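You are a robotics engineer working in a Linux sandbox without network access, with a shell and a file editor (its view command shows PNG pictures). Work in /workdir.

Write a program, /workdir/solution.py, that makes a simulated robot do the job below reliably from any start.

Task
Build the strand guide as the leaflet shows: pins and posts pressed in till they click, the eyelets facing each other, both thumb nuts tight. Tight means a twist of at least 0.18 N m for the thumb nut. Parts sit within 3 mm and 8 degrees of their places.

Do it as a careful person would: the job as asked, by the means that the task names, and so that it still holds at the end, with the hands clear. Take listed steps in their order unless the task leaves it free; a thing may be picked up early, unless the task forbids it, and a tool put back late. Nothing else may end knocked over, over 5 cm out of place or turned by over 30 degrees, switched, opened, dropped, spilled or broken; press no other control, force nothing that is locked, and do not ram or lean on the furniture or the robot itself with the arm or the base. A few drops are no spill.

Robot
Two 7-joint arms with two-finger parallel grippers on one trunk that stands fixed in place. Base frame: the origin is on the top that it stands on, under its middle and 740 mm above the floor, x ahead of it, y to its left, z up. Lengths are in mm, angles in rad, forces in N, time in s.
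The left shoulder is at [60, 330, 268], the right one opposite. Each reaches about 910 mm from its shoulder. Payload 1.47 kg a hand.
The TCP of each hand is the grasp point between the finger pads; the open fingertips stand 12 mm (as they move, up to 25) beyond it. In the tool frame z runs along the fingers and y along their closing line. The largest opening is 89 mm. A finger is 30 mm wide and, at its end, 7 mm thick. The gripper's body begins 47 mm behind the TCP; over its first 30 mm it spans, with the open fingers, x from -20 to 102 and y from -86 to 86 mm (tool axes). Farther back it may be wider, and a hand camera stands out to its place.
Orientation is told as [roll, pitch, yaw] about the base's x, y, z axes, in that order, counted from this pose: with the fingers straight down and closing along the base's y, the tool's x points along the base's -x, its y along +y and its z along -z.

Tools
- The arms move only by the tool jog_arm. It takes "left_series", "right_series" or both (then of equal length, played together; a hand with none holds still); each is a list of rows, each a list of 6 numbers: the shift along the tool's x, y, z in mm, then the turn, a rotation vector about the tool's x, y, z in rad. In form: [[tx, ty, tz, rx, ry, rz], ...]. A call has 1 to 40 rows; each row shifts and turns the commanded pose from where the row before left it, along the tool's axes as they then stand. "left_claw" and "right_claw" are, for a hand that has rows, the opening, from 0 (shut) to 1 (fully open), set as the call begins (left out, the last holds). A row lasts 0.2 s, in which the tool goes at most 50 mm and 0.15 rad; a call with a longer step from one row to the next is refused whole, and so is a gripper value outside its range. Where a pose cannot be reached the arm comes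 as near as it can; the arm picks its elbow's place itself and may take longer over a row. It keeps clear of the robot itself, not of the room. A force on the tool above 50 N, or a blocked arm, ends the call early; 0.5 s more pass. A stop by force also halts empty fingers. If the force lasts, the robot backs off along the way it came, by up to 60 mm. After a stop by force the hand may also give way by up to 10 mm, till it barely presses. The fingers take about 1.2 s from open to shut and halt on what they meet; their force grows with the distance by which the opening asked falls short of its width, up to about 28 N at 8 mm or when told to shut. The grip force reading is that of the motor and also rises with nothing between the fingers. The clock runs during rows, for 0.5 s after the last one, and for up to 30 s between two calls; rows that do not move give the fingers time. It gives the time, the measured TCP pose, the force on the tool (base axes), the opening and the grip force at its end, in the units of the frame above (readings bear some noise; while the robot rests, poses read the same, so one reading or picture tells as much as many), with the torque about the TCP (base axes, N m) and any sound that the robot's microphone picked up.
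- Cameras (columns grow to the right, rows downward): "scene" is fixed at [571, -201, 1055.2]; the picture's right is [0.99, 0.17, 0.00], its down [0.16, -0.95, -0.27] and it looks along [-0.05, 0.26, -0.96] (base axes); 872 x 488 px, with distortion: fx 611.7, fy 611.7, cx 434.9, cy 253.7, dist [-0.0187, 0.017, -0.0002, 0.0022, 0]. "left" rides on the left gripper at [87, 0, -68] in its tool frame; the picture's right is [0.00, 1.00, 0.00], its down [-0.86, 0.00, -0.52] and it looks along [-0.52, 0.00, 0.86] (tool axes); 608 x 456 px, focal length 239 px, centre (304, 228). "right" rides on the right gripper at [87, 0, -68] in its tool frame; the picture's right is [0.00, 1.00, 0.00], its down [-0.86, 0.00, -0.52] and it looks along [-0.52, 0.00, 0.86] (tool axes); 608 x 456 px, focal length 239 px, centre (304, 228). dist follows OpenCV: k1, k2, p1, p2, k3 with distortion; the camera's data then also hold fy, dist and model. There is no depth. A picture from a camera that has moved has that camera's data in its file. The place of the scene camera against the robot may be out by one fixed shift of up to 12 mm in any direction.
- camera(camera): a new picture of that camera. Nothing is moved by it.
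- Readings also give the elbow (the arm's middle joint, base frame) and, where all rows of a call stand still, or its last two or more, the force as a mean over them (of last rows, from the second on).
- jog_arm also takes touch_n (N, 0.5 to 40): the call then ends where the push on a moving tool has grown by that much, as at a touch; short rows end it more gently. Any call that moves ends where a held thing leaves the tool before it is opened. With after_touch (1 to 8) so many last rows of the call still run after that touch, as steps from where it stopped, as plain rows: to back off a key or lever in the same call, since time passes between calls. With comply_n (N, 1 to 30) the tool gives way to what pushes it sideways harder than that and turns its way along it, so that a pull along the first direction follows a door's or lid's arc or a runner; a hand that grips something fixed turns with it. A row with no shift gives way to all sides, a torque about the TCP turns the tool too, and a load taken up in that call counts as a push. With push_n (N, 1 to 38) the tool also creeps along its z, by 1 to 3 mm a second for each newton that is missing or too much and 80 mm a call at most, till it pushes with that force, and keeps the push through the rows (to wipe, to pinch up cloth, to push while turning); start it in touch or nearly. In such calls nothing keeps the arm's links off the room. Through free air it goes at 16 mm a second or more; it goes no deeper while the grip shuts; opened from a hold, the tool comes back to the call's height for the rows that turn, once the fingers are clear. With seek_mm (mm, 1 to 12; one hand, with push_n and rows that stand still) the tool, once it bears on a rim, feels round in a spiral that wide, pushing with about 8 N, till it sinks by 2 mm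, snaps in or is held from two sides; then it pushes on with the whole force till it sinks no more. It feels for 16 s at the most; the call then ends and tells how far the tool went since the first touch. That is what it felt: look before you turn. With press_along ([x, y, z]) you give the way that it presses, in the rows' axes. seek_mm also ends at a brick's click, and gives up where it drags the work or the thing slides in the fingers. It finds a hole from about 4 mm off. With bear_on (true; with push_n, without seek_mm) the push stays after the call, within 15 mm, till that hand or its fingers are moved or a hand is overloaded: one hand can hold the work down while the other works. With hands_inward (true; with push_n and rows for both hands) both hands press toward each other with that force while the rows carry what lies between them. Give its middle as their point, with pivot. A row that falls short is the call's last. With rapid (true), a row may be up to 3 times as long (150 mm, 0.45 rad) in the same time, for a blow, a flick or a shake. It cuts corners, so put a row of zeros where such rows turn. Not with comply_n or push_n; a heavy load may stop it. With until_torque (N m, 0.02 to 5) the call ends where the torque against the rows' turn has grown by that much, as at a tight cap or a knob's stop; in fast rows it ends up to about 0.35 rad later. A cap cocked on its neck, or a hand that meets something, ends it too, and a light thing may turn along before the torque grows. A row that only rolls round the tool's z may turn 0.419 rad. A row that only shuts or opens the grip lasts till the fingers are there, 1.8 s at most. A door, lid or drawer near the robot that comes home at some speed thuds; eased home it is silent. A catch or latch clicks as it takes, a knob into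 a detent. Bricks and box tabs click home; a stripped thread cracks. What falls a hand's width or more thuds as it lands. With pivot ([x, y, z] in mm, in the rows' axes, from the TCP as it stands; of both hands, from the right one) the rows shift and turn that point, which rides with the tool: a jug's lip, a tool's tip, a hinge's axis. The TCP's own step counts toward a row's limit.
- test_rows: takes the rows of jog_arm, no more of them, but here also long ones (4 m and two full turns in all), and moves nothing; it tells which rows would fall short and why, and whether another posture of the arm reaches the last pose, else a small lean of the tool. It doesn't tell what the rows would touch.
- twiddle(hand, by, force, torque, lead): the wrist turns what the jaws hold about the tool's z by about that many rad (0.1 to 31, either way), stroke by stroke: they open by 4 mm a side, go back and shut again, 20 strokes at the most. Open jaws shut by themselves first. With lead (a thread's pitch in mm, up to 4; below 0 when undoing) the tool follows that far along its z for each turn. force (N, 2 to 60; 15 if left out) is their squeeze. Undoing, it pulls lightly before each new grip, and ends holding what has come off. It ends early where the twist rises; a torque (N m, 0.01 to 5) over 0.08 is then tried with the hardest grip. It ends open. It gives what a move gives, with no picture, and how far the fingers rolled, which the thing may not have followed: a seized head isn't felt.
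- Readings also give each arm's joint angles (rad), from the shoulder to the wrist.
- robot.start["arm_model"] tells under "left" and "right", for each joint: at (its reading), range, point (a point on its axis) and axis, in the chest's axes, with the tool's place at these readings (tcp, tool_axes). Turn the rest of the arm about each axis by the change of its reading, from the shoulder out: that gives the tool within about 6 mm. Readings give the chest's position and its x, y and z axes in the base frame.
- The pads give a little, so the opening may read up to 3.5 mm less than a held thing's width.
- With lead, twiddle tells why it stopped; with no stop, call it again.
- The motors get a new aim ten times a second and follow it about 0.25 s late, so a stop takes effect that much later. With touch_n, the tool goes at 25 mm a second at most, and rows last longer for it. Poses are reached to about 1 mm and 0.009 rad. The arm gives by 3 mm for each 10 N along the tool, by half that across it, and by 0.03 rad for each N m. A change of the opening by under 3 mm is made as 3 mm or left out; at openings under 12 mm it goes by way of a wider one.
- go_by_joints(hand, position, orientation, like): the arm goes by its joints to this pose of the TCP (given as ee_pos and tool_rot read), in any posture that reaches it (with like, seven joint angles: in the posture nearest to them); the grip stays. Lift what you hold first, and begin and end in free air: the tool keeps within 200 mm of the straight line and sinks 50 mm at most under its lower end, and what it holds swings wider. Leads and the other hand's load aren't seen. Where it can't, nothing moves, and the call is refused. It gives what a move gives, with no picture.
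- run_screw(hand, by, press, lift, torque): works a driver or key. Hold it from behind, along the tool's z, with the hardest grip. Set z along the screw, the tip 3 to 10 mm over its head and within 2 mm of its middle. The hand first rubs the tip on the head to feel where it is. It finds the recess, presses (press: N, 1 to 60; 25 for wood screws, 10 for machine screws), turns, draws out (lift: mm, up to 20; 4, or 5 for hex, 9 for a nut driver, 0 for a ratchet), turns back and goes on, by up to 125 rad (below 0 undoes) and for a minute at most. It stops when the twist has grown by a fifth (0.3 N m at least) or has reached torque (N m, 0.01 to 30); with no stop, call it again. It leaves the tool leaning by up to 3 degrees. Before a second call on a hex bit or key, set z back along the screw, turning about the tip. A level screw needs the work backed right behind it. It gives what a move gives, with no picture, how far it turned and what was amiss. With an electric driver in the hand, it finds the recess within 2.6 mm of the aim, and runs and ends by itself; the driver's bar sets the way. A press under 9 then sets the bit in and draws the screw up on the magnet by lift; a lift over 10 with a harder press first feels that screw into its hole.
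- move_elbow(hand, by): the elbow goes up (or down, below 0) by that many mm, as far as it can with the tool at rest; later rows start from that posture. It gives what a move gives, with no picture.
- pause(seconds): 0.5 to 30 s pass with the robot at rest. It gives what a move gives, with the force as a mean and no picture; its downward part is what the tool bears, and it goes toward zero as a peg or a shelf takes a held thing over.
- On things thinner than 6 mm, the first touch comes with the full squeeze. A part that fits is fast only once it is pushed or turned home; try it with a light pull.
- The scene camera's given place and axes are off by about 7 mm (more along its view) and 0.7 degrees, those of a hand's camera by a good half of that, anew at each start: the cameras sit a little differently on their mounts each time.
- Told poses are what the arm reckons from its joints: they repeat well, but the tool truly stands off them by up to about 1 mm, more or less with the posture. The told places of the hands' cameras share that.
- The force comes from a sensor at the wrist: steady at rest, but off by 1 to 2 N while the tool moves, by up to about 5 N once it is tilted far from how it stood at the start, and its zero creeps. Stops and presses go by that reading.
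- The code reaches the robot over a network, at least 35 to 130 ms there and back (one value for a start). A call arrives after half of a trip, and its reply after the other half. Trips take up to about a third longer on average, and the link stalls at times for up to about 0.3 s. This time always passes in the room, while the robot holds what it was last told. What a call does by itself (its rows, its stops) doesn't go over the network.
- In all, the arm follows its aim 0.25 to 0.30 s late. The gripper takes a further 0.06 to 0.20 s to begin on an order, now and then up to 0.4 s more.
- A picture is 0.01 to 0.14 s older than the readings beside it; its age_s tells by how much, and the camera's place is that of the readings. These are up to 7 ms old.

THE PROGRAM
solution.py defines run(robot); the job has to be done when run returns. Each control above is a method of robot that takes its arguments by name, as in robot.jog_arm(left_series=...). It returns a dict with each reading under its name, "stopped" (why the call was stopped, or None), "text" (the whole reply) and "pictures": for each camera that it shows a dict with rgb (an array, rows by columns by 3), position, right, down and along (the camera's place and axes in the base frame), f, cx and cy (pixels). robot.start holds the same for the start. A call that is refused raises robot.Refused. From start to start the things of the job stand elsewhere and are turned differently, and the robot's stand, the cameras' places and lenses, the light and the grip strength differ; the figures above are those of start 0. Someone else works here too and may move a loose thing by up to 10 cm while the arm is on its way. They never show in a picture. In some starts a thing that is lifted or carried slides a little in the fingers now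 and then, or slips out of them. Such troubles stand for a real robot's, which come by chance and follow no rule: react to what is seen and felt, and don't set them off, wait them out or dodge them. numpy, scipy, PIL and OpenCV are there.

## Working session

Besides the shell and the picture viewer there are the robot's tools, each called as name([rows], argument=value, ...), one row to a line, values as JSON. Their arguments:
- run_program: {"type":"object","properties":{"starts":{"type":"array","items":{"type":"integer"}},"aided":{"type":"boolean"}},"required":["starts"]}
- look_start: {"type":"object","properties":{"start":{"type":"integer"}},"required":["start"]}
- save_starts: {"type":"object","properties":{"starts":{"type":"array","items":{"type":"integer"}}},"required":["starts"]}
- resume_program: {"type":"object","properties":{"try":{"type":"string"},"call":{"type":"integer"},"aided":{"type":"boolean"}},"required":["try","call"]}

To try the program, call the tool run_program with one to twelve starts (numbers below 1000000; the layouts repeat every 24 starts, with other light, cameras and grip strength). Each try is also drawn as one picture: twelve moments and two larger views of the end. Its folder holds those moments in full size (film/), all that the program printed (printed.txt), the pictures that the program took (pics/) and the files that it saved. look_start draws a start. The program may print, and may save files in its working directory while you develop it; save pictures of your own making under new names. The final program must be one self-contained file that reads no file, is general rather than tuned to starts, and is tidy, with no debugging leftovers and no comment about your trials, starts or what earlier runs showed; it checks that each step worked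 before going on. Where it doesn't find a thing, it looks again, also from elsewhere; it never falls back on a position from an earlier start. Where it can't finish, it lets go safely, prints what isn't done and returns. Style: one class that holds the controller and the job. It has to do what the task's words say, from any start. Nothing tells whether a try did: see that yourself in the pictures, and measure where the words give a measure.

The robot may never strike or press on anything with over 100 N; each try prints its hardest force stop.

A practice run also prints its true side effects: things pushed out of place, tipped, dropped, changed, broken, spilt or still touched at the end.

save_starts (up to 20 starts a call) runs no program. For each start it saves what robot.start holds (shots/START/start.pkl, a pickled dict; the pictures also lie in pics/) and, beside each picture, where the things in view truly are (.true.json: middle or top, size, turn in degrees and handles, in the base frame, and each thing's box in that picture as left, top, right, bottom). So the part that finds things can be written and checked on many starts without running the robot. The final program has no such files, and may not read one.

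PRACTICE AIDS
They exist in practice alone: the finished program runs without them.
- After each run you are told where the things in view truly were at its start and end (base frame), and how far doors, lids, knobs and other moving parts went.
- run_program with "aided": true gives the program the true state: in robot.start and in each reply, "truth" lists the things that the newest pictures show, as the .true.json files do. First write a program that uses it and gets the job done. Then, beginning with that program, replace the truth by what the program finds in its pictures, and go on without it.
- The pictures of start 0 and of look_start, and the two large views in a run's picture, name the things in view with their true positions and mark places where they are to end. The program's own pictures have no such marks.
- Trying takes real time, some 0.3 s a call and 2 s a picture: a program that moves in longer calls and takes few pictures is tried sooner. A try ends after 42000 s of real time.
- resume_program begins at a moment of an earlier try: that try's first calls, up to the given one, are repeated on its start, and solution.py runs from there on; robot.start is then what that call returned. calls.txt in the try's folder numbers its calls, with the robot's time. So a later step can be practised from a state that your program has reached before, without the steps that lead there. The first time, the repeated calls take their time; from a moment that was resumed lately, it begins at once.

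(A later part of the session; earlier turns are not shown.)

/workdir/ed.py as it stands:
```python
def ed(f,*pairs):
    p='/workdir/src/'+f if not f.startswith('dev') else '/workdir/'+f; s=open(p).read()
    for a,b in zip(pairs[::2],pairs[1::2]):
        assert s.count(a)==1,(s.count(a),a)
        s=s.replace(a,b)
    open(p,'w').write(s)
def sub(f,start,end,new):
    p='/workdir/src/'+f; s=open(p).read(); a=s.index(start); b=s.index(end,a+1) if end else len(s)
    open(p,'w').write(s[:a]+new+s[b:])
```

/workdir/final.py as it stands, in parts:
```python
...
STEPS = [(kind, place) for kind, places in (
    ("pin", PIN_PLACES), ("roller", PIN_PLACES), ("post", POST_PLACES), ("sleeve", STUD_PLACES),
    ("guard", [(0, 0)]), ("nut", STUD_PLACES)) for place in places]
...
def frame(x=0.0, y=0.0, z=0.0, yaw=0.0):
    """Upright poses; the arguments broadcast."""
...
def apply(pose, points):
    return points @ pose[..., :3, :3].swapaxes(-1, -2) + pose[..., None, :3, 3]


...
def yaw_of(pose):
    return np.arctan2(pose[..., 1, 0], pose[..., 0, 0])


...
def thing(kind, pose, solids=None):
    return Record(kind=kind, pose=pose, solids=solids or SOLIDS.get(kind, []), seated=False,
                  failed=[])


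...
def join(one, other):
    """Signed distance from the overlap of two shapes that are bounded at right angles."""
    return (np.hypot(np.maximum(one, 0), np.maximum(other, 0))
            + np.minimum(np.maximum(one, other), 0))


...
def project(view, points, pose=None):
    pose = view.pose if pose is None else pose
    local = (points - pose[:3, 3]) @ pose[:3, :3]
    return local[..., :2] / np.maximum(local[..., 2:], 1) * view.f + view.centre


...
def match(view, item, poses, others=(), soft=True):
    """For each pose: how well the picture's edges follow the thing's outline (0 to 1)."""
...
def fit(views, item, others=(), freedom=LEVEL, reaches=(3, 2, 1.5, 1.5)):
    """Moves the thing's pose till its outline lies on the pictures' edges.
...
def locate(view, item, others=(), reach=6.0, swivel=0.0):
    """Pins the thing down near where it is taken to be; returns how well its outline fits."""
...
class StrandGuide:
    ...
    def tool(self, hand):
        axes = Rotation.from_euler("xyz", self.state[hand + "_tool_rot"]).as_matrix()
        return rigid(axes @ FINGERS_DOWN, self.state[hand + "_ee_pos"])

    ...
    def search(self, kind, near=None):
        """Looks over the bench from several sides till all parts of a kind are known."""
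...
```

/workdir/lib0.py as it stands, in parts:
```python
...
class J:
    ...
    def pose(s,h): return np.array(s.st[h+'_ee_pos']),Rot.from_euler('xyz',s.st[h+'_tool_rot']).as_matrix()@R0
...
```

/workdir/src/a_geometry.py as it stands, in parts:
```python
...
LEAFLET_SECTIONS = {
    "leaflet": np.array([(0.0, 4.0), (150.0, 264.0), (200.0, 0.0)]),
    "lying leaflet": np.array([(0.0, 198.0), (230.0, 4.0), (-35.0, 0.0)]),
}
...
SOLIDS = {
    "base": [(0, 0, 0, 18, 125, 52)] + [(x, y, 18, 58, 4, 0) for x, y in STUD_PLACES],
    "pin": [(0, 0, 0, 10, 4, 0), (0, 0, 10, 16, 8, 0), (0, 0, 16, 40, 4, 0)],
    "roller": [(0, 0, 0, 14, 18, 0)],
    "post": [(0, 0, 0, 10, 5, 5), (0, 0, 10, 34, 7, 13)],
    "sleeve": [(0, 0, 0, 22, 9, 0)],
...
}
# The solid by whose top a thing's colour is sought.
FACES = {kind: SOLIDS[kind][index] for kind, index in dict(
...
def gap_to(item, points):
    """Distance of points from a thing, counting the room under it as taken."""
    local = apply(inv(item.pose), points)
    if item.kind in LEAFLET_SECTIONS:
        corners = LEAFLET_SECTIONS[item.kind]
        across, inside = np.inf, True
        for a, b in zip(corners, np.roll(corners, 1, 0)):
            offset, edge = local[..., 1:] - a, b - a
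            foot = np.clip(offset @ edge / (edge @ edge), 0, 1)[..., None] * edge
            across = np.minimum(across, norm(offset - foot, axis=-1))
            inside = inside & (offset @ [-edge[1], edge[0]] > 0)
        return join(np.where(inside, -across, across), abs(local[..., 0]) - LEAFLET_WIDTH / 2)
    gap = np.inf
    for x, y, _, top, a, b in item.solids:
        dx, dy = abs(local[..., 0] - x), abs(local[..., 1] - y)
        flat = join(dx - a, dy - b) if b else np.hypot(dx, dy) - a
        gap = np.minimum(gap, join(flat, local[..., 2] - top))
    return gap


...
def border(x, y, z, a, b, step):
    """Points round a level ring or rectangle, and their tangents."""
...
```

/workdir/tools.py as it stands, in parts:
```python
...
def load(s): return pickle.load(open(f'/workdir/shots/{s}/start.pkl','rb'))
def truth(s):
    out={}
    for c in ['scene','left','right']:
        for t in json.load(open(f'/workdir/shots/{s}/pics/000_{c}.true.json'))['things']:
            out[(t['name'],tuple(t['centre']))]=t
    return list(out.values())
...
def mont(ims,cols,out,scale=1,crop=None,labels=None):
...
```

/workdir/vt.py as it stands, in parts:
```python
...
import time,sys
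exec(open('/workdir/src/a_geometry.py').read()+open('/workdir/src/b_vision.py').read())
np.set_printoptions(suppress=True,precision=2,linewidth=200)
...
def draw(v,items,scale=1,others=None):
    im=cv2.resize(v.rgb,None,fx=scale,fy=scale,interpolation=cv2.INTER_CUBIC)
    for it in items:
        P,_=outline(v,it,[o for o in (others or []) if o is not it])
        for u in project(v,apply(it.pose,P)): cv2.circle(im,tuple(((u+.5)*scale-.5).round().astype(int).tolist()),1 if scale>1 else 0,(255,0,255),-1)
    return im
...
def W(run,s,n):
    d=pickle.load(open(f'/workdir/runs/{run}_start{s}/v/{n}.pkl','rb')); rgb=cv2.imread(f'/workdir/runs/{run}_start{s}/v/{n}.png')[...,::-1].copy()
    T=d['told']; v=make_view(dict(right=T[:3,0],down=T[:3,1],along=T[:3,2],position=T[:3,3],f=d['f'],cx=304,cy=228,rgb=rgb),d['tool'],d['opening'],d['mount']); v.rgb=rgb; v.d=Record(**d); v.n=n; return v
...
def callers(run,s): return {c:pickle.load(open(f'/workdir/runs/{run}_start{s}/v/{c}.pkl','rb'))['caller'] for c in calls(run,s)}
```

View /workdir/tmp/m.png

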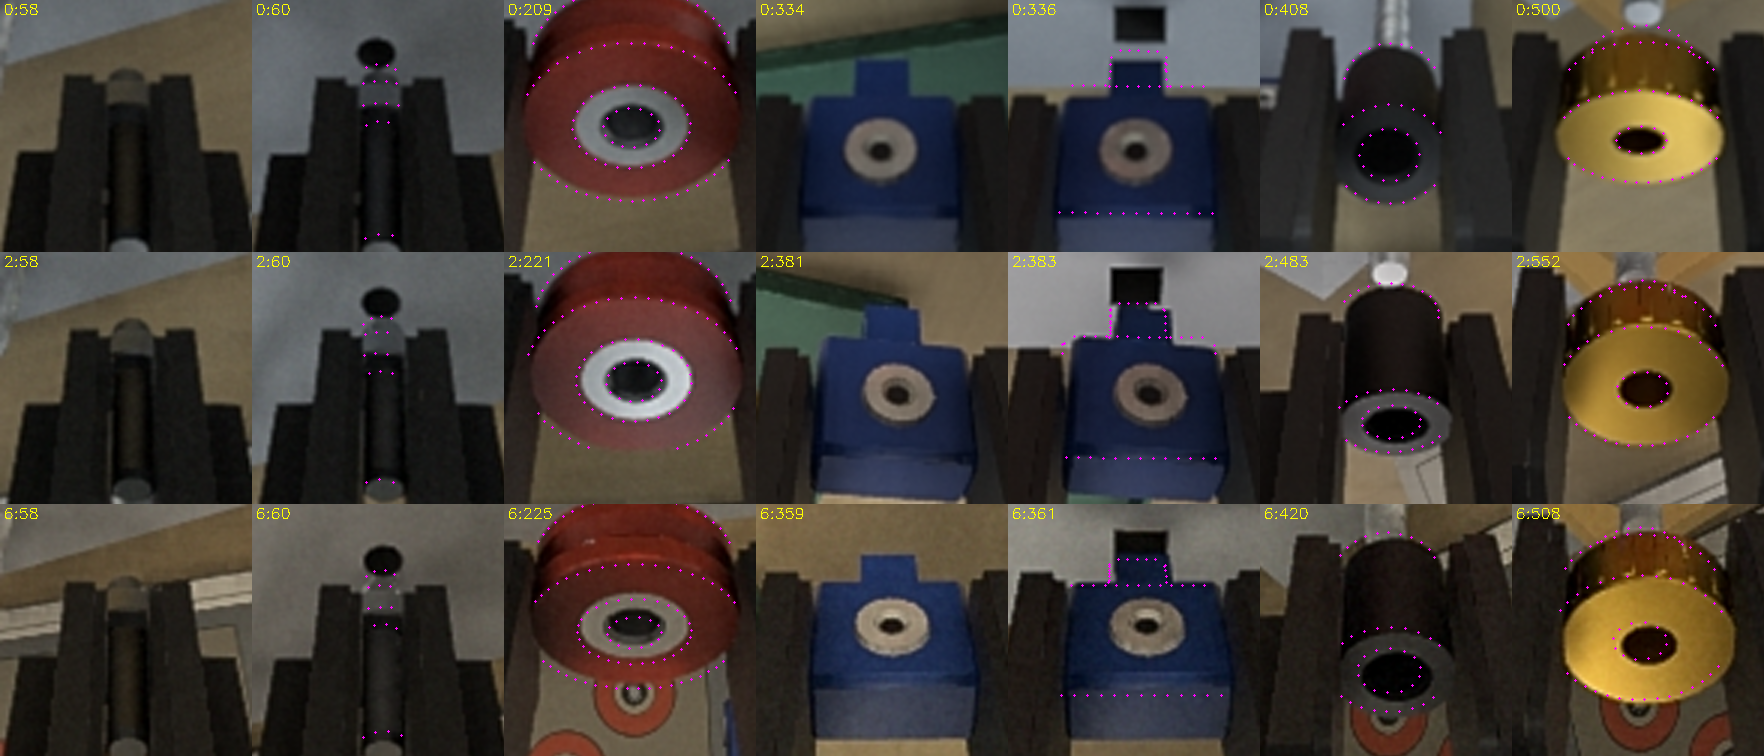

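```bash
cd /workdir && cat > tmp/acc.py <<'E'
from vt import *
import re,copy
def P(m): return np.array(re.search(r' \[(.*?)\] F',m).group(1).split(),float)
rows=[]
for s in (0,2,3,4,5,6,8,10,11,12):
    L=open(f'runs/024_start{s}/log.txt').read().split('\n')
    for i,l in enumerate(L):
        if l.startswith('# ===='): step=int(l.split()[3]); kind=l.split()[4]
        if 'camera' in l and not l.startswith('#'): cam=int(l.split()[0])
        if l.startswith('# feed') and kind=='post':
            level=float(l.split()[3]); seq=[]
            for m in L[i+1:]:
                if m.startswith('#') or 'claw' in m: break
                seq.append(P(m))
            ins=[p for p in seq if p[2]-level<4.5]
            if not ins: continue
            v=W('024',s,cam); d=v.d; part=d.carried; place=STEPS[step][1]
            scr=[o for o in [d.base]+d.trays+d.parts if o is not d.base]
            base=thing('base',d.base.pose); f=locate(v,base,scr,5,0.03)
            hole=apply(base.pose,np.array([[*place,18.]]))[0]
            def pred(pose): return hole-(pose[:3,3]-v.tool[:3,3])
            h=yaw_of(v.tool); R=frame(yaw=h)[:2,:2]
            out='%d.%d lean %.2f touch-goal %s | in-goal %s'%(s,step,np.arcsin(v.tool[2,0]),(seq[0]-pred(part.pose))[:2]@R,(ins[0]-pred(part.pose))[:2]@R)
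            for fr in ((1.5,1.5,0,0,0,0),(1.5,1.5,1.5,0.02,0.02,0.02),(1.5,1.5,1.5,0.0,0.1,0.0)):
                it=thing('post',part.pose); fit([v],it,[],fr,(5,3,2,1.5,1.5))
                out+=' | %s dz %.1f t %.1f f%.2f'%((ins[0]-pred(it.pose))[:2]@R,it.pose[2,3]-part.pose[2,3],np.degrees(it.pose[:2,2]@R[:,0]),match(v,it,it.pose[None],soft=False)[0])
            print(out, 'left %.1f'%(ins[-1][2]-level))
E
python3 - < tmp/acc.py
```

```text
0.10 lean -0.20 touch-goal [0.03 0.16] | in-goal [ 1.62 -1.4 ] | [-0.6  -0.88] dz -0.0 t -0.0 f0.47 | [-1.35 -0.93] dz -0.2 t 1.3 f0.49 | [-0.59 -0.91] dz 0.9 t 2.7 f0.50 left -0.3
0.11 lean -0.20 touch-goal [0.61 0.02] | in-goal [-0.35  0.24] | [-1.57 -1.18] dz -0.0 t -0.1 f0.43 | [-2.42 -1.02] dz -0.7 t 0.1 f0.45 | [-2.98 -0.98] dz -2.1 t -2.2 f0.49 left -0.5
2.10 lean -0.20 touch-goal [0.25 0.2 ] | in-goal [0.26 0.56] | [-2.96 -0.53] dz 0.0 t -0.0 f0.47 | [-2.16 -0.49] dz 0.6 t -0.1 f0.46 | [ 0.67 -0.58] dz -0.4 t -6.1 f0.38 left -0.9
2.11 lean -0.20 touch-goal [ 0.65 -0.48] | in-goal [1.75 0.22] | [1.61 0.55] dz 0.0 t 0.1 f0.30 | [1.49 0.53] dz 0.2 t 1.3 f0.34 | [1.56 0.58] dz 0.4 t 1.8 f0.33 left -1.1
3.10 lean -0.19 touch-goal [ 0.1  -0.21] | in-goal [1.08 0.73] | [0.45 0.51] dz -0.0 t -0.1 f0.34 | [1.69 0.5 ] dz 1.5 t 0.7 f0.37 | [1.71 0.5 ] dz 1.7 t 1.7 f0.39 left -0.8
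3.11 lean 0.26 touch-goal [-0.46 -0.41] | in-goal [-0.68 -0.4 ] | [ 0.01 -0.62] dz -0.0 t 0.2 f0.41 | [-0.52 -0.59] dz -1.1 t -0.1 f0.41 | [-0.58 -0.61] dz -1.2 t -0.2 f0.44 left -1.6
4.10 lean 0.00 touch-goal [0.44 0.56] | in-goal [-0.94 -0.95] | [-2.07 -0.22] dz -0.0 t 0.0 f0.41 | [-0.94 -0.27] dz 0.6 t -0.8 f0.45 | [-0.79 -0.31] dz -0.2 t -2.4 f0.44 left -0.8
4.11 lean -0.01 touch-goal [0.14 0.22] | in-goal [ 1.1  32.12] | [-0.38 32.09] dz 0.0 t 0.2 f0.37 | [ 0.07 32.07] dz 0.6 t -0.3 f0.39 | [-0.17 32.08] dz 0.2 t 3.2 f0.32 left -2.3
5.10 lean 0.00 touch-goal [0.17 0.11] | in-goal [ 1.94 -0.04] | [-0.46 -0.77] dz -0.0 t -0.1 f0.63 | [-0.55 -0.89] dz -0.2 t -0.1 f0.60 | [ 0.01 -0.8 ] dz 0.8 t 0.5 f0.65 left -0.1
5.11 lean -0.20 touch-goal [-0.2 -0.4] | in-goal [-0.2 -0.4] | [-1.24 -0.52] dz -0.0 t -0.0 f0.45 | [-1.75 -0.49] dz -0.3 t 0.5 f0.46 | [-1.02 -0.49] dz -2.2 t -4.4 f0.49 left 0.0
6.10 lean -0.00 touch-goal [-0.09  0.46] | in-goal [0.47 1.03] | [1.39 0.13] dz -0.0 t 0.1 f0.37 | [0.41 0.07] dz -1.3 t 0.3 f0.43 | [ 0.18 -0.27] dz -1.8 t -0.9 f0.35 left 2.7
6.11 lean 0.00 touch-goal [ 0.19 -0.04] | in-goal [ 0.19 -0.04] | [-2.22  0.1 ] dz -0.0 t -0.1 f0.51 | [-0.22  0.16] dz -0.1 t 1.1 f0.38 | [-2.87  0.08] dz 1.3 t 6.8 f0.41 left -0.3
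8.10 lean -0.00 touch-goal [ 0.33 -0.14] | in-goal [0.36 0.08] | [-2.11  0.63] dz 0.0 t 0.1 f0.57 | [-1.21  0.6 ] dz 0.9 t -0.3 f0.56 | [-1.25  0.6 ] dz 0.6 t -0.7 f0.56 left -0.6
8.11 lean -0.00 touch-goal [ 0.41 -0.23] | in-goal [0.87 0.65] | [-1.11  0.36] dz 0.0 t 0.0 f0.39 | [-0.37  0.36] dz 0.7 t -0.4 f0.39 | [-1.77  0.37] dz 1.1 t 5.9 f0.38 left 0.0
10.10 lean 0.00 touch-goal [ 0.09 -0.14] | in-goal [ 0.3 -0.2] | [-0.49  0.32] dz -0.0 t 0.0 f0.55 | [-0.3   0.31] dz 0.3 t 0.3 f0.56 | [-0.99  0.34] dz -1.4 t -1.3 f0.56 left 0.1
10.11 lean -0.00 touch-goal [0.05 0.04] | in-goal [0.05 0.04] | [-1.49  0.06] dz 0.0 t 0.1 f0.37 | [-1.11  0.05] dz 0.2 t -0.1 f0.37 | [-1.13  0.04] dz -0.2 t -0.7 f0.36 left -0.4
11.10 lean -0.20 touch-goal [-0.29 -0.31] | in-goal [ 0.59 -0.13] | [ 0.9  -0.39] dz -0.0 t 0.1 f0.28 | [ 0.79 -0.39] dz 0.0 t 0.7 f0.30 | [ 0.94 -0.38] dz 0.3 t 1.7 f0.30 left -0.2
11.11 lean -0.20 touch-goal [0.21 0.09] | in-goal [1.64 0.05] | [1.17 0.38] dz 0.0 t -0.0 f0.20 | [2.19 0.36] dz 1.1 t -2.0 f0.34 | [0.96 0.51] dz -0.8 t -5.0 f0.35 left 0.0
12.10 lean -0.20 touch-goal [0.01 0.86] | in-goal [2.47 0.52] | [ 2.49 -0.05] dz -0.0 t -0.0 f0.32 | [ 2.45 -0.05] dz 0.1 t 0.8 f0.34 | [ 2.58 -0.05] dz 0.4 t 1.7 f0.34 left -0.2
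12.11 lean -0.20 touch-goal [ 0.13 -0.62] | in-goal [ 1.91 -0.5 ] | [-0.82  0.07] dz 0.0 t -0.0 f0.50 | [-0.32  0.06] dz 0.6 t 0.5 f0.48 | [1.21 0.07] dz -1.4 t -5.5 f0.39 left 0.4
```

```bash
cd /workdir && python3 - <<'E'
from vt import *
ims=[];labs=[]
for s in (0,5,12):
    C=callers('024',s); cs=sorted(C)
    for i,c in enumerate(cs):
        if C[c]=='pick' and C[cs[i+1]]=='put':
            v2=W('024',s,cs[i+2]); 
            if v2.d.carried.kind!='post': continue
            v=W('024',s,c); it=min([p for p in v.d.parts if p.kind=='post' and not p.seated],key=lambda p:norm(p.pose[:2,3]-v.tool[:2,3]))
            f=locate(v,it,[],6,0.06)
            for vv,ii,r,sc in ((v,it,30,7),(v2,v2.d.carried,42,5)):
                u=project(vv,apply(ii.pose,np.array([[0,0,18.]])))[0].astype(int)
                D=draw(vv,[ii],sc)[(u[1]-r)*sc:(u[1]+r)*sc,(u[0]-r)*sc:(u[0]+r)*sc]; ims.append(np.clip(D*1.5,0,255).astype(np.uint8)); labs.append(f'{s}:{vv.n} f{f:.2f}')
mont(ims,4,'tmp/m.png',labels=labs)
print([t for t in truth(0) if 'post' in t['name']][:1])
E
```

```text
[{'name': 'eyelet post', 'centre': [729.0, 237.0, 22.0], 'size': [14.0, 26.0, 34.0], 'yaw': 49.0, 'tilt': 0, 'foot_top_z': [5.0, 39.0]}]
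```

View /workdir/tmp/m.png

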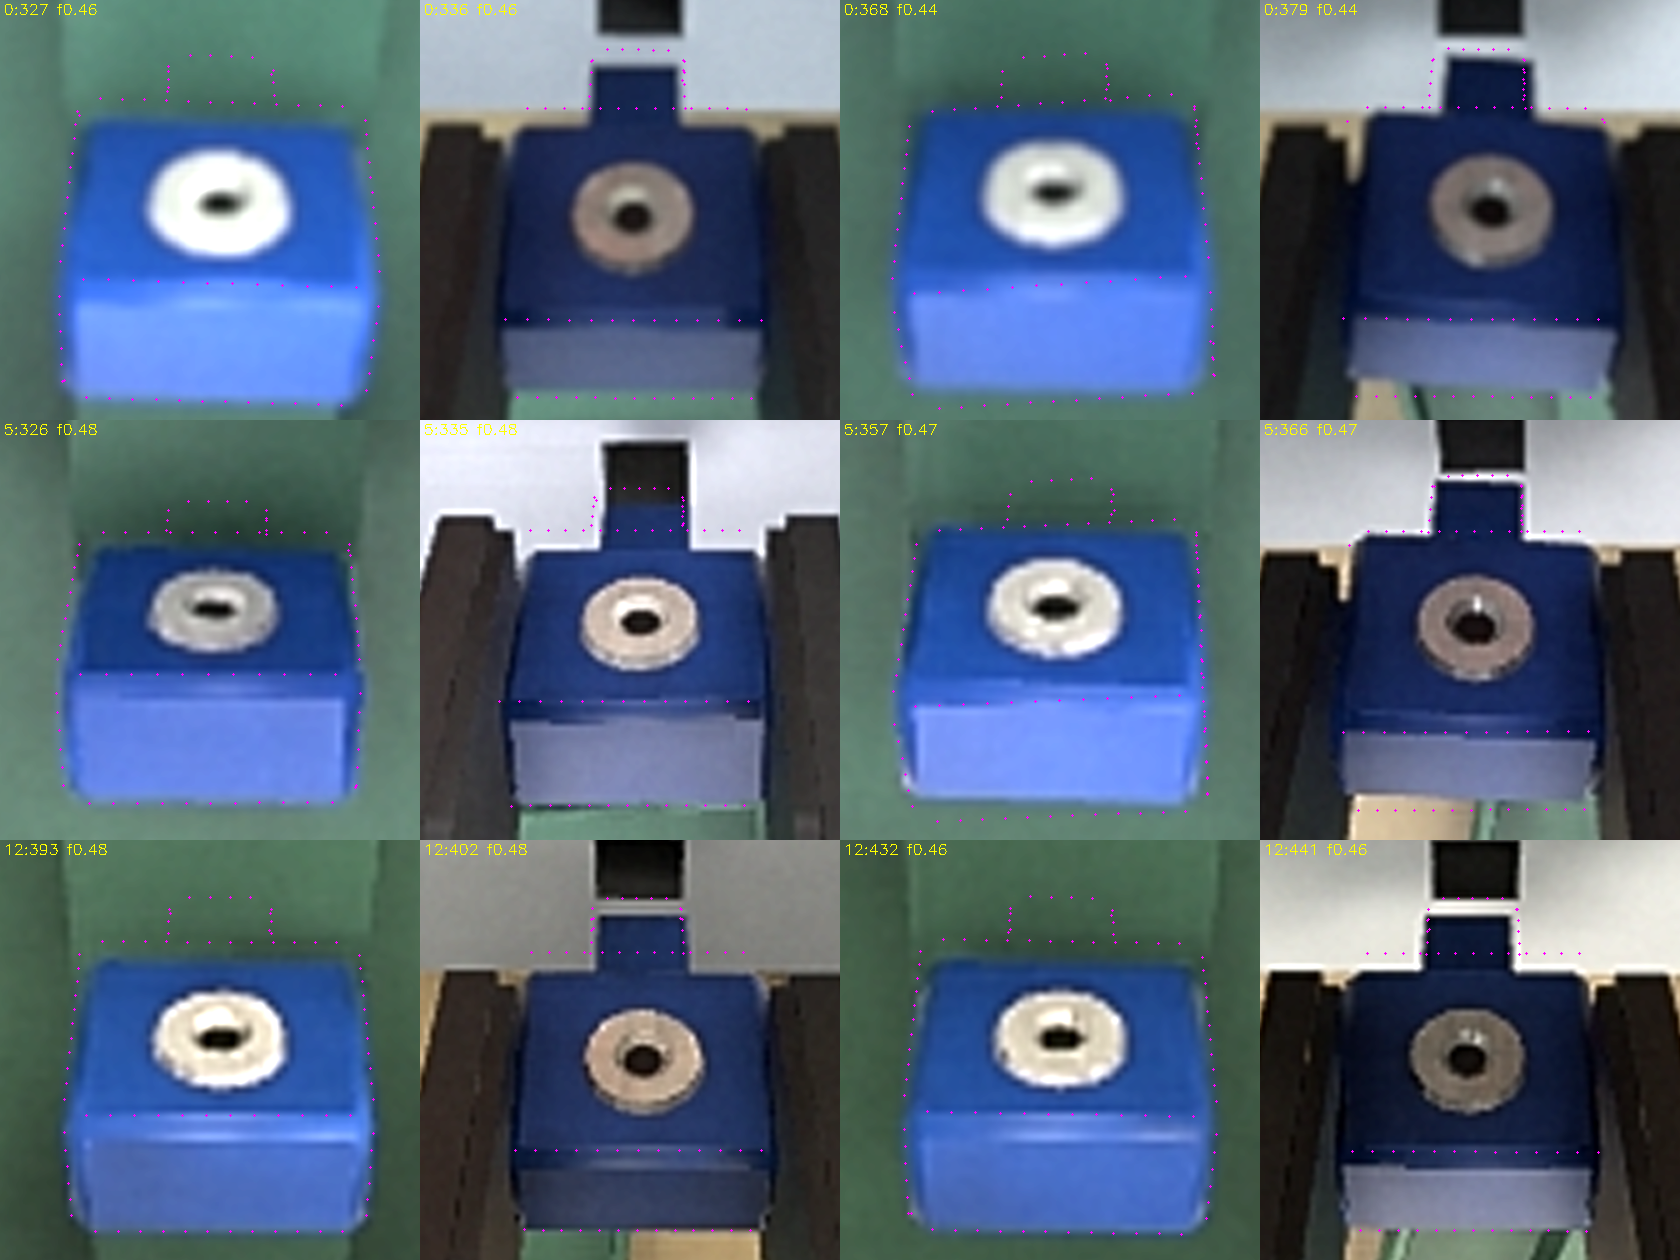

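```bash
cd /workdir && python3 - <<'E'
from ed import *
ed('a_geometry.py','''    "post": [(0, 0, 0, 10, 5, 5), (0, 0, 10, 34, 7, 13)],''','''    "post": [(0, 0, 0, 10.6, 4.9, 4.9), (0, 0, 10.6, 33.4, 6.4, 12.4)],''',
'''# The solid by whose top''','''EYELET = Record(height=23.0, out=7.5, radius=6.3)
# The solid by whose top''')
ed('b_vision.py','''    if item.kind in LEAFLET_SECTIONS:
        bend, top, foot = LEAFLET_SECTIONS[item.kind]
        for p, q''','''    if item.kind == "post":
        ring = border(EYELET.height, 0, np.sign(own_eye[0]) * EYELET.out, EYELET.radius, 0, step / 2)
        pieces.append([column[:, ::-1] for column in ring])
    if item.kind in LEAFLET_SECTIONS:
        bend, top, foot = LEAFLET_SECTIONS[item.kind]
        for p, q''')
E
cat > tmp/pm.py <<'E'
from vt import *
from scipy.optimize import minimize
S=[]
for s in (0,2,3,4,5,6,8,10,11,12):
    C=callers('024',s); cs=sorted(C)
    for i,c in enumerate(cs[:-2]):
        if C[c]=='pick' and C[cs[i+1]]=='put' and C[cs[i+2]]=='put':
            d=pickle.load(open(f'runs/024_start{s}/v/{cs[i+2]}.pkl','rb'))
            if d['carried'].kind!='post': continue
            v=W('024',s,c); it=min([p for p in v.d.parts if p.kind=='post' and not p.seated],key=lambda p:norm(p.pose[:2,3]-v.tool[:2,3]))
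            S.append((v,it.pose,0)); v2=W('024',s,cs[i+2]); S.append((v2,v2.d.carried.pose,1))
def setp(p):
    EYELET.height,EYELET.out,EYELET.radius=p[:3]
    SOLIDS['post']=[(0,0,0,p[3],4.9,4.9),(0,0,p[3],p[4],p[5],p[6])]
def refit():
    out=[]
    for v,pose,k in S:
        it=thing('post',pose); locate(v,it,[],5,0.0); fit([v],it,[],(3,3,.7*k,0,0.01*k,0.05)); out.append((v,it.pose,k))
    return out
def score(p,T):
    setp(p); return np.mean([match(v,thing('post',pose),pose[None],soft=False)[0] for v,pose,k in T])
p=np.array([23,7.5,6.3,10.6,33.4,6.4,12.4])
for rnd in range(4):
    setp(p); T=refit()
    for i in (0,2,3,4,5,6):
        c=[(score(p+np.eye(7)[i]*d,T),d) for d in (-1.5,-1,-.6,-.3,0,.3,.6,1,1.5)]
        p[i]+=max(c)[1]
    print(p,max(c)[0])
E
python3 - < tmp/pm.py
```

```text
[23.   7.5  6.3 10.3 33.7  5.8 12.7] 0.5549410914837499
[23.   7.5  6.3 10.  33.7  5.5 12.7] 0.5588374654489386
[23.   7.5  6.3 10.  33.7  5.5 12.7] 0.5582387290387428
[23.   7.5  6.3 10.  33.7  5.5 12.7] 0.5582387290387428
```

```bash
cd /workdir && cat > tmp/acc.py <<'E'
from vt import *
import re,copy
def P(m): return np.array(re.search(r' \[(.*?)\] F',m).group(1).split(),float)
D=[]
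for s in (0,2,3,4,5,6,8,10,11,12):
    L=open(f'runs/024_start{s}/log.txt').read().split('\n'); C=callers('024',s)
    for i,l in enumerate(L):
        if l.startswith('# ===='): step=int(l.split()[3]); kind=l.split()[4]
        if 'camera' in l and not l.startswith('#'):
            cam=int(l.split()[0])
            if C[cam]=='pick': pc=cam
        if l.startswith('# feed') and kind=='post':
            level=float(l.split()[3]); seq=[]
            for m in L[i+1:]:
                if m.startswith('#') or 'claw' in m: break
                seq.append(P(m))
            ins=[p for p in seq if p[2]-level<4.5]
            if not ins or (s,step)==(4,11): continue
            v=W('024',s,cam); d=v.d; part=d.carried; place=STEPS[step][1]
            scr=[o for o in [d.base]+d.trays+d.parts if o is not d.base]
            base=thing('base',d.base.pose); f=locate(v,base,scr,5,0.03)
            hole=apply(base.pose,np.array([[*place,18.]]))[0]
            v0=W('024',s,pc); it=min([p for p in v0.d.parts if p.kind=='post' and not p.seated],key=lambda p:norm(p.pose[:2,3]-v0.tool[:2,3]))
            D.append((s,step,v,part.pose,hole,ins,v0,it.pose,ins[-1][2]-level))
def pickx(v0,pose):
    it=thing('post',pose); locate(v0,it,[],6,0.06); return it.pose[:2,3]@frame(yaw=yaw_of(v0.tool))[:2,0]
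E0=dict(vars(EYELET)); EYELET.radius=0.01; SOLIDS['post']=[(0,0,0,10,5,5),(0,0,10,34,7,13)]
old=[pickx(d[6],d[7]) for d in D]; EYELET.radius=6.3
for sol in ([(0,0,0,10.6,4.9,4.9),(0,0,10.6,33.4,6.4,12.4)],[(0,0,0,10.2,4.9,4.9),(0,0,10.2,33.7,6,12.6)],[(0,0,0,10,4.9,4.9),(0,0,10,33.7,5.5,12.7)]):
    SOLIDS['post']=sol; R_=[]
    for (s,step,v,pose,hole,ins,v0,p0,left),o in zip(D,old):
        R=frame(yaw=yaw_of(v.tool))[:2,:2]
        def err(pose): return (ins[0]-hole+pose[:3,3]-v.tool[:3,3])[:2]@R
        dx=pickx(v0,p0)-o; pose=frame(*(R[:,0]*dx))@pose
        row=[*err(pose)]
        for fr in ((1.5,1.5,0,0,0,0),(.5,1.5,2,0,0,0)):
            it=thing('post',pose); fit([v],it,[],fr,(5,3,2,1.5,1.5)); row+=[*err(it.pose)]
        R_.append(row+[it.pose[2,3]-pose[2,3],left,match(v,it,it.pose[None],soft=False)[0]])
    R_=np.array(R_); print(sol,'\n mean',R_.mean(0),'\n sd  ',R_.std(0))
print(R_)
E
python3 - < tmp/acc.py
```

```text
[(0, 0, 0, 10.6, 4.9, 4.9), (0, 0, 10.6, 33.4, 6.4, 12.4)] 
 mean [-0.23  0.   -0.2  -0.04 -0.32 -0.05 -0.15 -0.24  0.57] 
 sd   [0.84 0.57 0.98 0.52 0.7  0.53 0.97 0.83 0.03]
[(0, 0, 0, 10.2, 4.9, 4.9), (0, 0, 10.2, 33.7, 6, 12.6)] 
 mean [-0.36  0.   -0.22 -0.04 -0.46 -0.04 -0.29 -0.24  0.59] 
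 sd   [0.85 0.57 0.98 0.52 0.71 0.54 1.01 0.83 0.03]
[(0, 0, 0, 10, 4.9, 4.9), (0, 0, 10, 33.7, 5.5, 12.7)] 
 mean [-0.35  0.   -0.34 -0.05 -0.31 -0.07  0.05 -0.24  0.58] 
 sd   [0.8  0.57 0.75 0.51 0.71 0.51 0.67 0.83 0.11]
[[ 0.37 -1.4   0.86 -0.93  0.13 -1.   -0.49 -0.3   0.62]
 [-1.45  0.24 -0.14 -1.   -1.34 -1.01 -0.85 -0.5   0.61]
 [-0.48  0.56 -1.89 -0.36 -0.51 -0.4   1.01 -0.9   0.58]
 [ 0.6   0.22 -0.15  0.35  0.72  0.43  0.56 -1.1   0.59]
 [-0.01  0.73 -1.45  0.58  0.15  0.51  1.36 -0.8   0.67]
 [-0.93 -0.4  -0.55  0.14 -0.48 -0.06  0.41 -1.6   0.51]
 [-1.89 -0.95 -0.83  0.08 -1.73  0.12 -0.87 -0.8   0.56]
 [ 0.76 -0.04  0.64 -1.09  0.56 -1.09 -0.1  -0.1   0.65]
 [-1.47 -0.4   0.18 -0.49 -1.39 -0.46 -1.09  0.    0.63]
 [-0.5   1.03 -0.47 -0.19 -0.61 -0.19  0.29  2.7   0.15]
 [-0.75 -0.04 -1.04  0.18 -0.5   0.21  0.57 -0.3   0.57]
 [-0.71  0.08 -0.96  0.57 -0.64  0.55  0.38 -0.6   0.62]
 [-0.01  0.65  0.09  0.3  -0.01  0.31 -0.11  0.    0.55]
 [-0.76 -0.2   0.61  0.35 -0.42  0.35 -1.    0.1   0.65]
 [-0.83  0.04 -0.35  0.03 -0.74  0.03 -0.36 -0.4   0.62]
 [-0.56 -0.13 -1.04 -0.34 -0.6  -0.32  0.31 -0.2   0.58]
 [ 0.36  0.05 -0.84  0.64 -0.04  0.6   0.5   0.    0.59]
 [ 1.09  0.52  0.51  0.02  1.05  0.    0.36 -0.2   0.63]
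 [ 0.47 -0.5   0.36  0.14  0.47  0.14  0.08  0.4   0.64]]
```

```bash
cd /workdir && cat > tmp/sl.py <<'E'
from vt import *
N={'axle pin':'pin','grooved roller':'roller','eyelet post':'post','spacer sleeve':'sleeve','roller guard':'guard','thumb nut':'nut'}
R={}
dz=np.arange(-9,3.1,0.5)
for s in (0,2,3,4,5,6,7,8,10,11,12):
    C=callers('024',s); cs=sorted(C)
    for i,c in enumerate(cs[:-2]):
        if C[c]=='pick' and C[cs[i+1]]=='put' and C[cs[i+2]]=='put':
            sc=[]
            for n in cs[i+1:i+3]:
                v=W('024',s,n); it=v.d.carried; it.solids=SOLIDS[it.kind]
                sc.append(match(v,it,frame(z=dz)@it.pose,soft=True))
            ctr=apply(it.pose,np.array([[*(it.solids[0][:2]),(it.solids[0][2]+it.solids[-1][3])/2]]))[0]
            T=[t for t in v.d.truth if N.get(t['name'])==it.kind]
            t=min([np.array(t['centre'])-ctr for t in T],key=norm) if T else np.ones(3)*99
            m=sc[1]; b=m.argmax()
            R.setdefault(it.kind,[]).append('%d:%s/%.1f/%.1f(%.2f,%.2f)'%(s,'%.1f'%t[2] if norm(t)<15 else '?',dz[sc[0].argmax()],dz[b],m[b],m[18]))
for k in R: print(k,' '.join(R[k]))
E
python3 - < tmp/sl.py
```

```text
pin 0:0.4/0.5/1.0(0.26,0.15) 0:-0.1/0.5/0.5(0.27,0.24) 0:0.5/1.0/1.0(0.26,0.15) 0:-0.1/0.0/0.0(0.32,0.32) 0:0.3/-2.5/1.0(0.31,0.29) 2:-2.0/0.0/0.0(0.23,0.23) 2:-0.4/1.0/1.0(0.27,0.22) 2:-1.3/0.5/0.0(0.24,0.24) 2:-0.6/0.5/0.0(0.25,0.25) 2:-0.2/-1.0/-0.5(0.37,0.37) 3:-0.5/0.5/1.0(0.21,0.16) 3:-0.6/1.0/1.0(0.24,0.21) 3:-0.3/1.0/1.0(0.28,0.21) 3:-0.0/1.0/1.5(0.35,0.26) 3:-0.9/1.0/0.0(0.40,0.40) 4:0.3/0.5/0.0(0.29,0.29) 4:-0.3/0.0/0.5(0.20,0.17) 4:-0.3/0.0/-0.5(0.36,0.35) 4:-0.1/-0.5/0.0(0.27,0.27) 4:0.1/-1.0/1.5(0.34,0.33) 5:0.3/1.0/1.5(0.21,0.14) 5:0.2/0.0/0.5(0.29,0.26) 5:0.3/0.0/1.5(0.27,0.21) 5:-0.4/1.0/0.0(0.19,0.19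) 5:-0.2/1.0/1.5(0.28,0.20) 6:0.3/1.5/2.0(0.27,0.04) 6:0.4/1.0/1.0(0.30,0.22) 6:0.3/0.5/0.5(0.40,0.39) 6:-0.1/0.0/2.0(0.16,0.15) 6:0.1/-1.0/-1.5(0.25,0.24) 7:0.2/1.5/1.0(0.21,0.14) 7:0.3/1.0/2.0(0.27,0.11) 7:-0.0/0.5/1.0(0.32,0.25) 7:0.1/0.0/0.5(0.20,0.17) 7:0.1/1.5/1.0(0.29,0.26) 8:0.0/1.0/1.0(0.28,0.22) 8:0.2/0.5/1.0(0.32,0.28) 8:0.4/1.5/1.5(0.21,0.06) 8:0.1/2.0/2.0(0.21,0.02) 8:-0.3/1.0/1.5(0.35,0.25) 10:-0.2/0.5/1.5(0.23,0.08) 10:0.7/0.5/1.5(0.33,0.16) 10:-0.1/0.5/0.5(0.39,0.38) 10:-0.1/1.0/0.5(0.33,0.30) 10:0.1/-3.0/-1.5(0.38,0.37) 11:0.4/1.5/1.5(0.33,0.28) 11:0.7/2.0/1.5(0.21,0.06) 11:0.3/1.0/1.0(0.29,0.22) 11:0.4/2.0/1.5(0.31,0.23) 11:-0.0/-1.5/0.5(0.24,0.24) 12:-0.1/3.0/2.5(0.33,0.05) 12:-0.1/2.0/2.0(0.24,0.06) 12:0.4/2.0/2.5(0.35,0.16) 12:0.3/0.0/0.5(0.35,0.34) 12:0.7/1.0/1.5(0.18,0.17)
roller 0:0.3/-0.5/-0.5(0.61,0.61) 0:-0.2/-0.5/0.0(0.59,0.59) 0:0.3/0.5/0.5(0.62,0.62) 0:-0.3/0.0/0.0(0.59,0.59) 0:-0.5/0.5/0.5(0.50,0.50) 2:-0.7/0.0/0.0(0.61,0.61) 2:0.1/-0.5/-0.5(0.57,0.56) 2:0.2/0.0/-0.5(0.62,0.60) 2:-0.7/-0.5/-0.5(0.58,0.57) 2:-0.1/0.0/-1.0(0.52,0.51) 3:-0.5/1.0/1.0(0.58,0.54) 3:-0.2/0.5/0.5(0.57,0.56) 3:-0.2/0.0/0.0(0.58,0.58) 3:-0.0/-0.5/-0.5(0.58,0.57) 3:-0.1/-1.0/-0.5(0.58,0.55) 4:0.3/-0.5/-0.5(0.49,0.47) 4:0.1/-0.5/-1.0(0.50,0.48) 4:0.2/-0.5/0.0(0.64,0.64) 4:0.3/-0.5/-1.5(0.48,0.46) 4:-0.0/-2.5/-3.0(0.65,0.64) 5:0.5/-0.5/0.0(0.62,0.62) 5:-0.5/-0.5/-0.5(0.54,0.54) 5:-0.7/-0.5/-0.5(0.61,0.59) 5:0.1/0.0/-0.5(0.63,0.60) 5:-0.2/0.0/-1.5(0.51,0.49) 6:-1.1/-1.0/-1.5(0.55,0.44) 6:-0.2/0.5/0.0(0.56,0.56) 6:-0.0/0.0/0.5(0.58,0.57) 6:1.4/-1.0/-1.0(0.67,0.66) 6:0.3/-0.5/-1.0(0.65,0.64) 8:-0.1/0.0/0.0(0.60,0.60) 8:0.1/0.0/0.0(0.62,0.62) 8:-0.3/0.0/0.0(0.60,0.60) 8:0.0/0.5/1.0(0.55,0.52) 8:0.0/0.5/0.0(0.60,0.60) 10:0.3/-0.5/0.0(0.56,0.56) 10:-0.4/-0.5/-0.5(0.60,0.58) 10:0.3/-0.5/-0.5(0.60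,0.60) 10:0.0/-0.5/-0.5(0.66,0.66) 10:0.3/-0.5/-1.5(0.66,0.64) 11:0.5/0.5/0.0(0.63,0.63) 11:-0.1/0.5/1.0(0.51,0.50) 11:-0.4/0.5/-0.5(0.60,0.60) 11:-0.4/0.0/0.0(0.58,0.58) 11:-0.5/-0.5/-0.5(0.49,0.49) 12:-1.6/0.5/0.0(0.61,0.61) 12:0.2/-1.0/-0.5(0.56,0.55) 12:-1.0/-0.5/-1.0(0.57,0.51) 12:-0.4/-1.0/-1.0(0.59,0.54) 12:-0.2/0.0/-0.5(0.56,0.56)
post 0:-0.1/1.0/0.5(0.54,0.52) 0:?/0.5/0.0(0.39,0.39) 2:-0.5/-0.5/-0.5(0.37,0.36) 2:?/1.0/1.5(0.52,0.43) 3:0.7/1.5/2.5(0.56,0.37) 3:?/-0.5/-0.5(0.50,0.49) 4:0.1/0.0/0.0(0.46,0.46) 4:?/-0.5/1.5(0.44,0.43) 5:0.6/1.5/1.5(0.52,0.43) 5:?/0.0/0.0(0.52,0.52) 6:-2.5/-2.5/-2.5(0.45,0.20) 6:?/0.0/0.5(0.47,0.45) 8:1.4/2.5/2.0(0.50,0.41) 8:?/1.0/1.0(0.45,0.44) 10:0.4/0.0/0.0(0.57,0.57) 10:?/0.0/0.5(0.50,0.49) 11:0.7/0.5/1.0(0.49,0.44) 11:?/1.5/2.0(0.48,0.26) 12:0.4/1.5/1.5(0.51,0.46) 12:?/1.5/1.0(0.50,0.42)
sleeve 0:-0.2/0.0/0.5(0.55,0.53) 0:0.6/0.5/0.5(0.45,0.45) 2:-0.1/0.0/0.5(0.61,0.57) 2:-0.1/-5.5/-5.5(0.50,0.31) 3:0.7/0.5/-1.0(0.51,0.50) 3:1.5/2.0/1.5(0.53,0.52) 5:-0.1/-1.0/-0.5(0.50,0.49) 5:-0.5/-1.0/-1.0(0.42,0.41) 6:-0.0/0.5/1.0(0.41,0.33) 6:1.0/0.5/1.5(0.51,0.33) 8:0.2/-0.5/0.0(0.50,0.50) 8:0.6/-0.5/0.0(0.42,0.42) 10:0.3/-0.5/-0.5(0.63,0.59) 10:-0.3/-0.5/-0.5(0.46,0.45) 11:0.1/-2.5/-3.0(0.43,0.26) 11:-0.2/-3.5/-3.5(0.48,0.42) 12:-0.3/0.0/0.0(0.57,0.57) 12:-0.2/-4.5/-4.0(0.51,0.42)
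guard 0:0.5/0.0/0.0(0.36,0.36) 2:0.5/-0.5/-0.5(0.47,0.45) 3:0.4/2.5/2.0(0.47,0.39) 5:-0.2/-1.0/-2.5(0.27,0.22) 6:0.6/0.0/0.5(0.33,0.32) 8:0.9/-0.5/0.5(0.35,0.35) 10:-0.4/-2.0/-1.0(0.36,0.34) 11:-0.3/-1.5/-1.0(0.36,0.32) 12:-0.1/-1.5/-1.0(0.52,0.49)
nut 0:0.2/-0.5/0.0(0.51,0.51) 0:?/-0.5/-1.0(0.37,0.36) 2:0.5/-0.5/0.0(0.50,0.50) 2:?/-3.0/-3.5(0.42,0.36) 3:0.9/2.5/3.0(0.51,0.30) 3:?/-1.0/-1.0(0.44,0.43) 5:?/-9.0/-9.0(0.36,0.32) 6:-0.1/0.5/0.5(0.44,0.41) 6:?/0.5/-0.5(0.52,0.51) 8:-0.3/-0.5/-0.5(0.42,0.40) 8:?/-1.0/-0.5(0.46,0.45) 10:0.4/-0.5/-0.5(0.60,0.58) 10:?/0.5/0.5(0.48,0.46) 11:0.2/0.5/0.5(0.47,0.43) 12:?/-9.0/-6.5(0.38,0.36)
```

```bash
cd /workdir && cat > tmp/bf.py <<'E'
from vt import *
ims=[];labs=[]
for s in (0,2,3,5,6,8,10,11,12):
    C=callers('024',s); out=[]
    for c in sorted(C):
        if C[c] not in('put','confirm','tighten'): continue
        d=pickle.load(open(f'runs/024_start{s}/v/{c}.pkl','rb'))
        n=sum(p.seated for p in d['parts'])
        if n<14: continue
        v=W('024',s,c); d=v.d
        b=thing('base',d.base.pose); f=locate(v,b,d.trays+d.parts+[d.leaflet],5,0.03)
        T=[t for t in d.truth if 'base' in t['name']]
        e=norm(np.array(T[0]['centre'][:2])-b.pose[:2,3]) if T else -1
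        out.append('%s%d:%.2f/%.1f'%(C[c][0],n,f,e))
        if f<0.45 and len(ims)<6: ims.append(draw(v,[b],1,d.trays+d.parts)); labs.append(f'{s}:{c} {f:.2f}')
    print(s,' '.join(out))
mont(ims,3,'tmp/m.png',labels=labs)
E
python3 - < tmp/bf.py; grep -h "^# confirm" runs/024_*/log.txt | sed -E 's/# confirm ([a-z]+)\(([^)]*)\) [a-z]+\(([^)]*)\).*/\1 \2 \3/' | awk '{d=sqrt(($2-$7)^2+($3-$8)^2); sub("f","",$11); a[$1]=a[$1]" "$11"/"sprintf("%.0f",d)} END{for(k in a) print k,a[k]}'
```

```text
0 c14:0.73/1.1 p14:0.57/1.5 p14:0.57/1.4 c15:0.67/1.6 p15:0.55/1.3 p15:0.54/1.0 c16:0.59/1.1 t16:0.65/1.6 c16:0.72/0.9 p16:0.74/0.6 p16:0.75/0.8 c17:0.75/1.2 t17:0.71/1.6 c17:0.74/0.7
2 c14:0.74/1.1 p14:0.61/0.7 p14:0.53/0.7 c15:0.59/0.7 p15:0.60/0.3 p15:0.62/0.1 c16:0.65/0.5 t16:0.72/0.3 c16:0.66/0.5 p16:0.81/0.8 p16:0.83/1.2 c17:0.82/0.9 t17:0.75/0.3 c17:0.73/0.3
3 c14:0.71/0.6 p14:0.56/0.9 p14:0.60/1.0 c15:0.65/1.4 p15:0.57/0.8 p15:0.57/2.1 c16:0.62/2.1 t16:0.76/0.1 c16:0.71/0.7 p16:0.72/0.5 p16:0.75/0.2 c17:0.72/0.2 t17:0.64/1.3 c17:0.76/0.7
5 c14:0.75/1.2 p14:0.58/0.8 p14:0.52/1.0 c15:0.67/1.0 p15:0.69/0.4 p15:0.65/0.6 c16:0.70/0.6 t16:0.72/0.9 c16:0.70/0.9
6 c14:0.57/0.9 p14:0.44/0.9 p14:0.42/1.8 c15:0.48/1.3 p15:0.49/1.4 p15:0.52/1.4 c16:0.53/1.6 t16:0.61/1.9 c16:0.56/2.0 p16:0.57/2.2 p16:0.70/2.1 c17:0.68/1.8 t17:0.48/2.4 c17:0.56/2.0
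8 c14:0.60/0.6 p14:0.52/0.4 p14:0.44/0.3 c15:0.50/0.4 p15:0.51/0.6 p15:0.54/0.7 c16:0.55/0.7 t16:0.52/0.7 c16:0.60/0.4 p16:0.55/0.7 p16:0.54/0.7 c17:0.61/0.4 t17:0.66/0.5 c17:0.57/0.1
10 c14:0.59/1.0 p14:0.51/0.4 p14:0.48/0.5 c15:0.62/1.2 p15:0.50/0.5 p15:0.54/0.9 c16:0.54/0.1 t16:0.65/0.2 c16:0.62/0.9 p16:0.50/0.7 p16:0.48/0.8 c17:0.48/0.4 t17:0.65/0.9 c17:0.60/0.3
11 c14:0.71/0.6 p14:0.48/1.0 p14:0.49/1.0 c15:0.54/1.1 p15:0.49/1.1 p15:0.41/1.2 p15:0.48/1.0 p15:0.42/1.3 c16:0.50/1.2 t16:0.63/1.2 c16:0.59/1.0
12 c14:0.70/1.1 p14:0.46/1.0 p14:0.45/0.9 c15:0.52/1.0 p15:0.40/1.3 p15:0.43/1.3 p15:0.46/1.4 c16:0.47/1.8 t16:0.57/1.5 c16:0.64/0.8 p16:0.75/0.8 p16:0.76/0.6 c17:0.72/0.5 t17:0.65/0.4 c17:0.64/1.5
guard  0.52/1 0.47/1 0.48/1 0.56/1 0.54/1 0.60/1 0.48/1 0.51/1 0.42/1
nut  0.57/1 0.52/1 0.63/1 0.53/1 0.53/1 0.39/1 0.56/1 0.48/1 0.59/1 0.50/1 0.55/1 0.58/1 0.55/0 0.56/1 0.57/1 0.53/1 0.48/0 0.48/1 0.46/2 0.46/0 0.53/1 0.47/1 0.48/1 0.45/1 0.51/1 0.45/1 0.59/1 0.51/1 0.50/1 0.58/0 0.51/1 0.53/0
roller  0.73/0 0.68/1 0.73/1 0.69/0 0.60/0 0.66/0 0.71/1 0.75/0 0.72/0 0.75/1 0.69/0 0.67/0 0.69/0 0.66/0 0.64/1 0.72/1 0.70/1 0.67/0 0.68/0 0.66/0 0.71/0 0.71/0 0.69/1 0.70/0 0.65/0 0.71/1 0.70/0 0.73/0 0.68/0 0.69/1 0.67/0 0.70/0 0.76/1 0.72/0 0.72/1 0.73/0 0.72/1 0.69/1 0.70/0 0.65/0 0.66/1 0.68/1 0.73/1 0.72/0 0.73/0 0.73/1 0.74/0 0.73/1 0.71/0 0.70/0
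pin  0.33/0 0.30/2 0.34/0 0.34/1 0.38/1 0.34/1 0.30/0 0.28/2 0.39/1 0.32/1 0.29/1 0.28/0 0.31/1 0.35/1 0.24/0 0.38/0 0.37/1 0.42/0 0.48/1 0.29/1 0.32/0 0.22/1 0.27/0 0.23/1 0.35/0 0.33/1 0.27/0 0.36/0 0.35/0 0.37/0 0.29/1 0.35/0 0.30/1 0.41/1 0.35/0 0.34/1 0.30/1 0.28/1 0.38/0 0.40/1 0.33/1 0.33/1 0.38/1 0.43/1 0.29/1 0.40/1 0.36/0 0.33/0 0.40/1 0.36/1 0.25/0 0.35/0 0.40/0 0.40/0 0.42/1
post  0.62/1 0.59/1 0.64/1 0.64/0 0.54/1 0.60/0 0.60/1 0.66/1 0.58/1 0.68/0 0.64/1 0.66/1 0.66/1 0.68/1 0.64/1 0.67/1 0.66/0 0.68/1 0.65/1
sleeve  0.64/1 0.67/1 0.66/1 0.66/0 0.63/0 0.67/1 0.68/0 0.67/1 0.68/0 0.68/1 0.69/1 0.69/1 0.65/1 0.63/1 0.68/0 0.64/0 0.68/1 0.64/0
```

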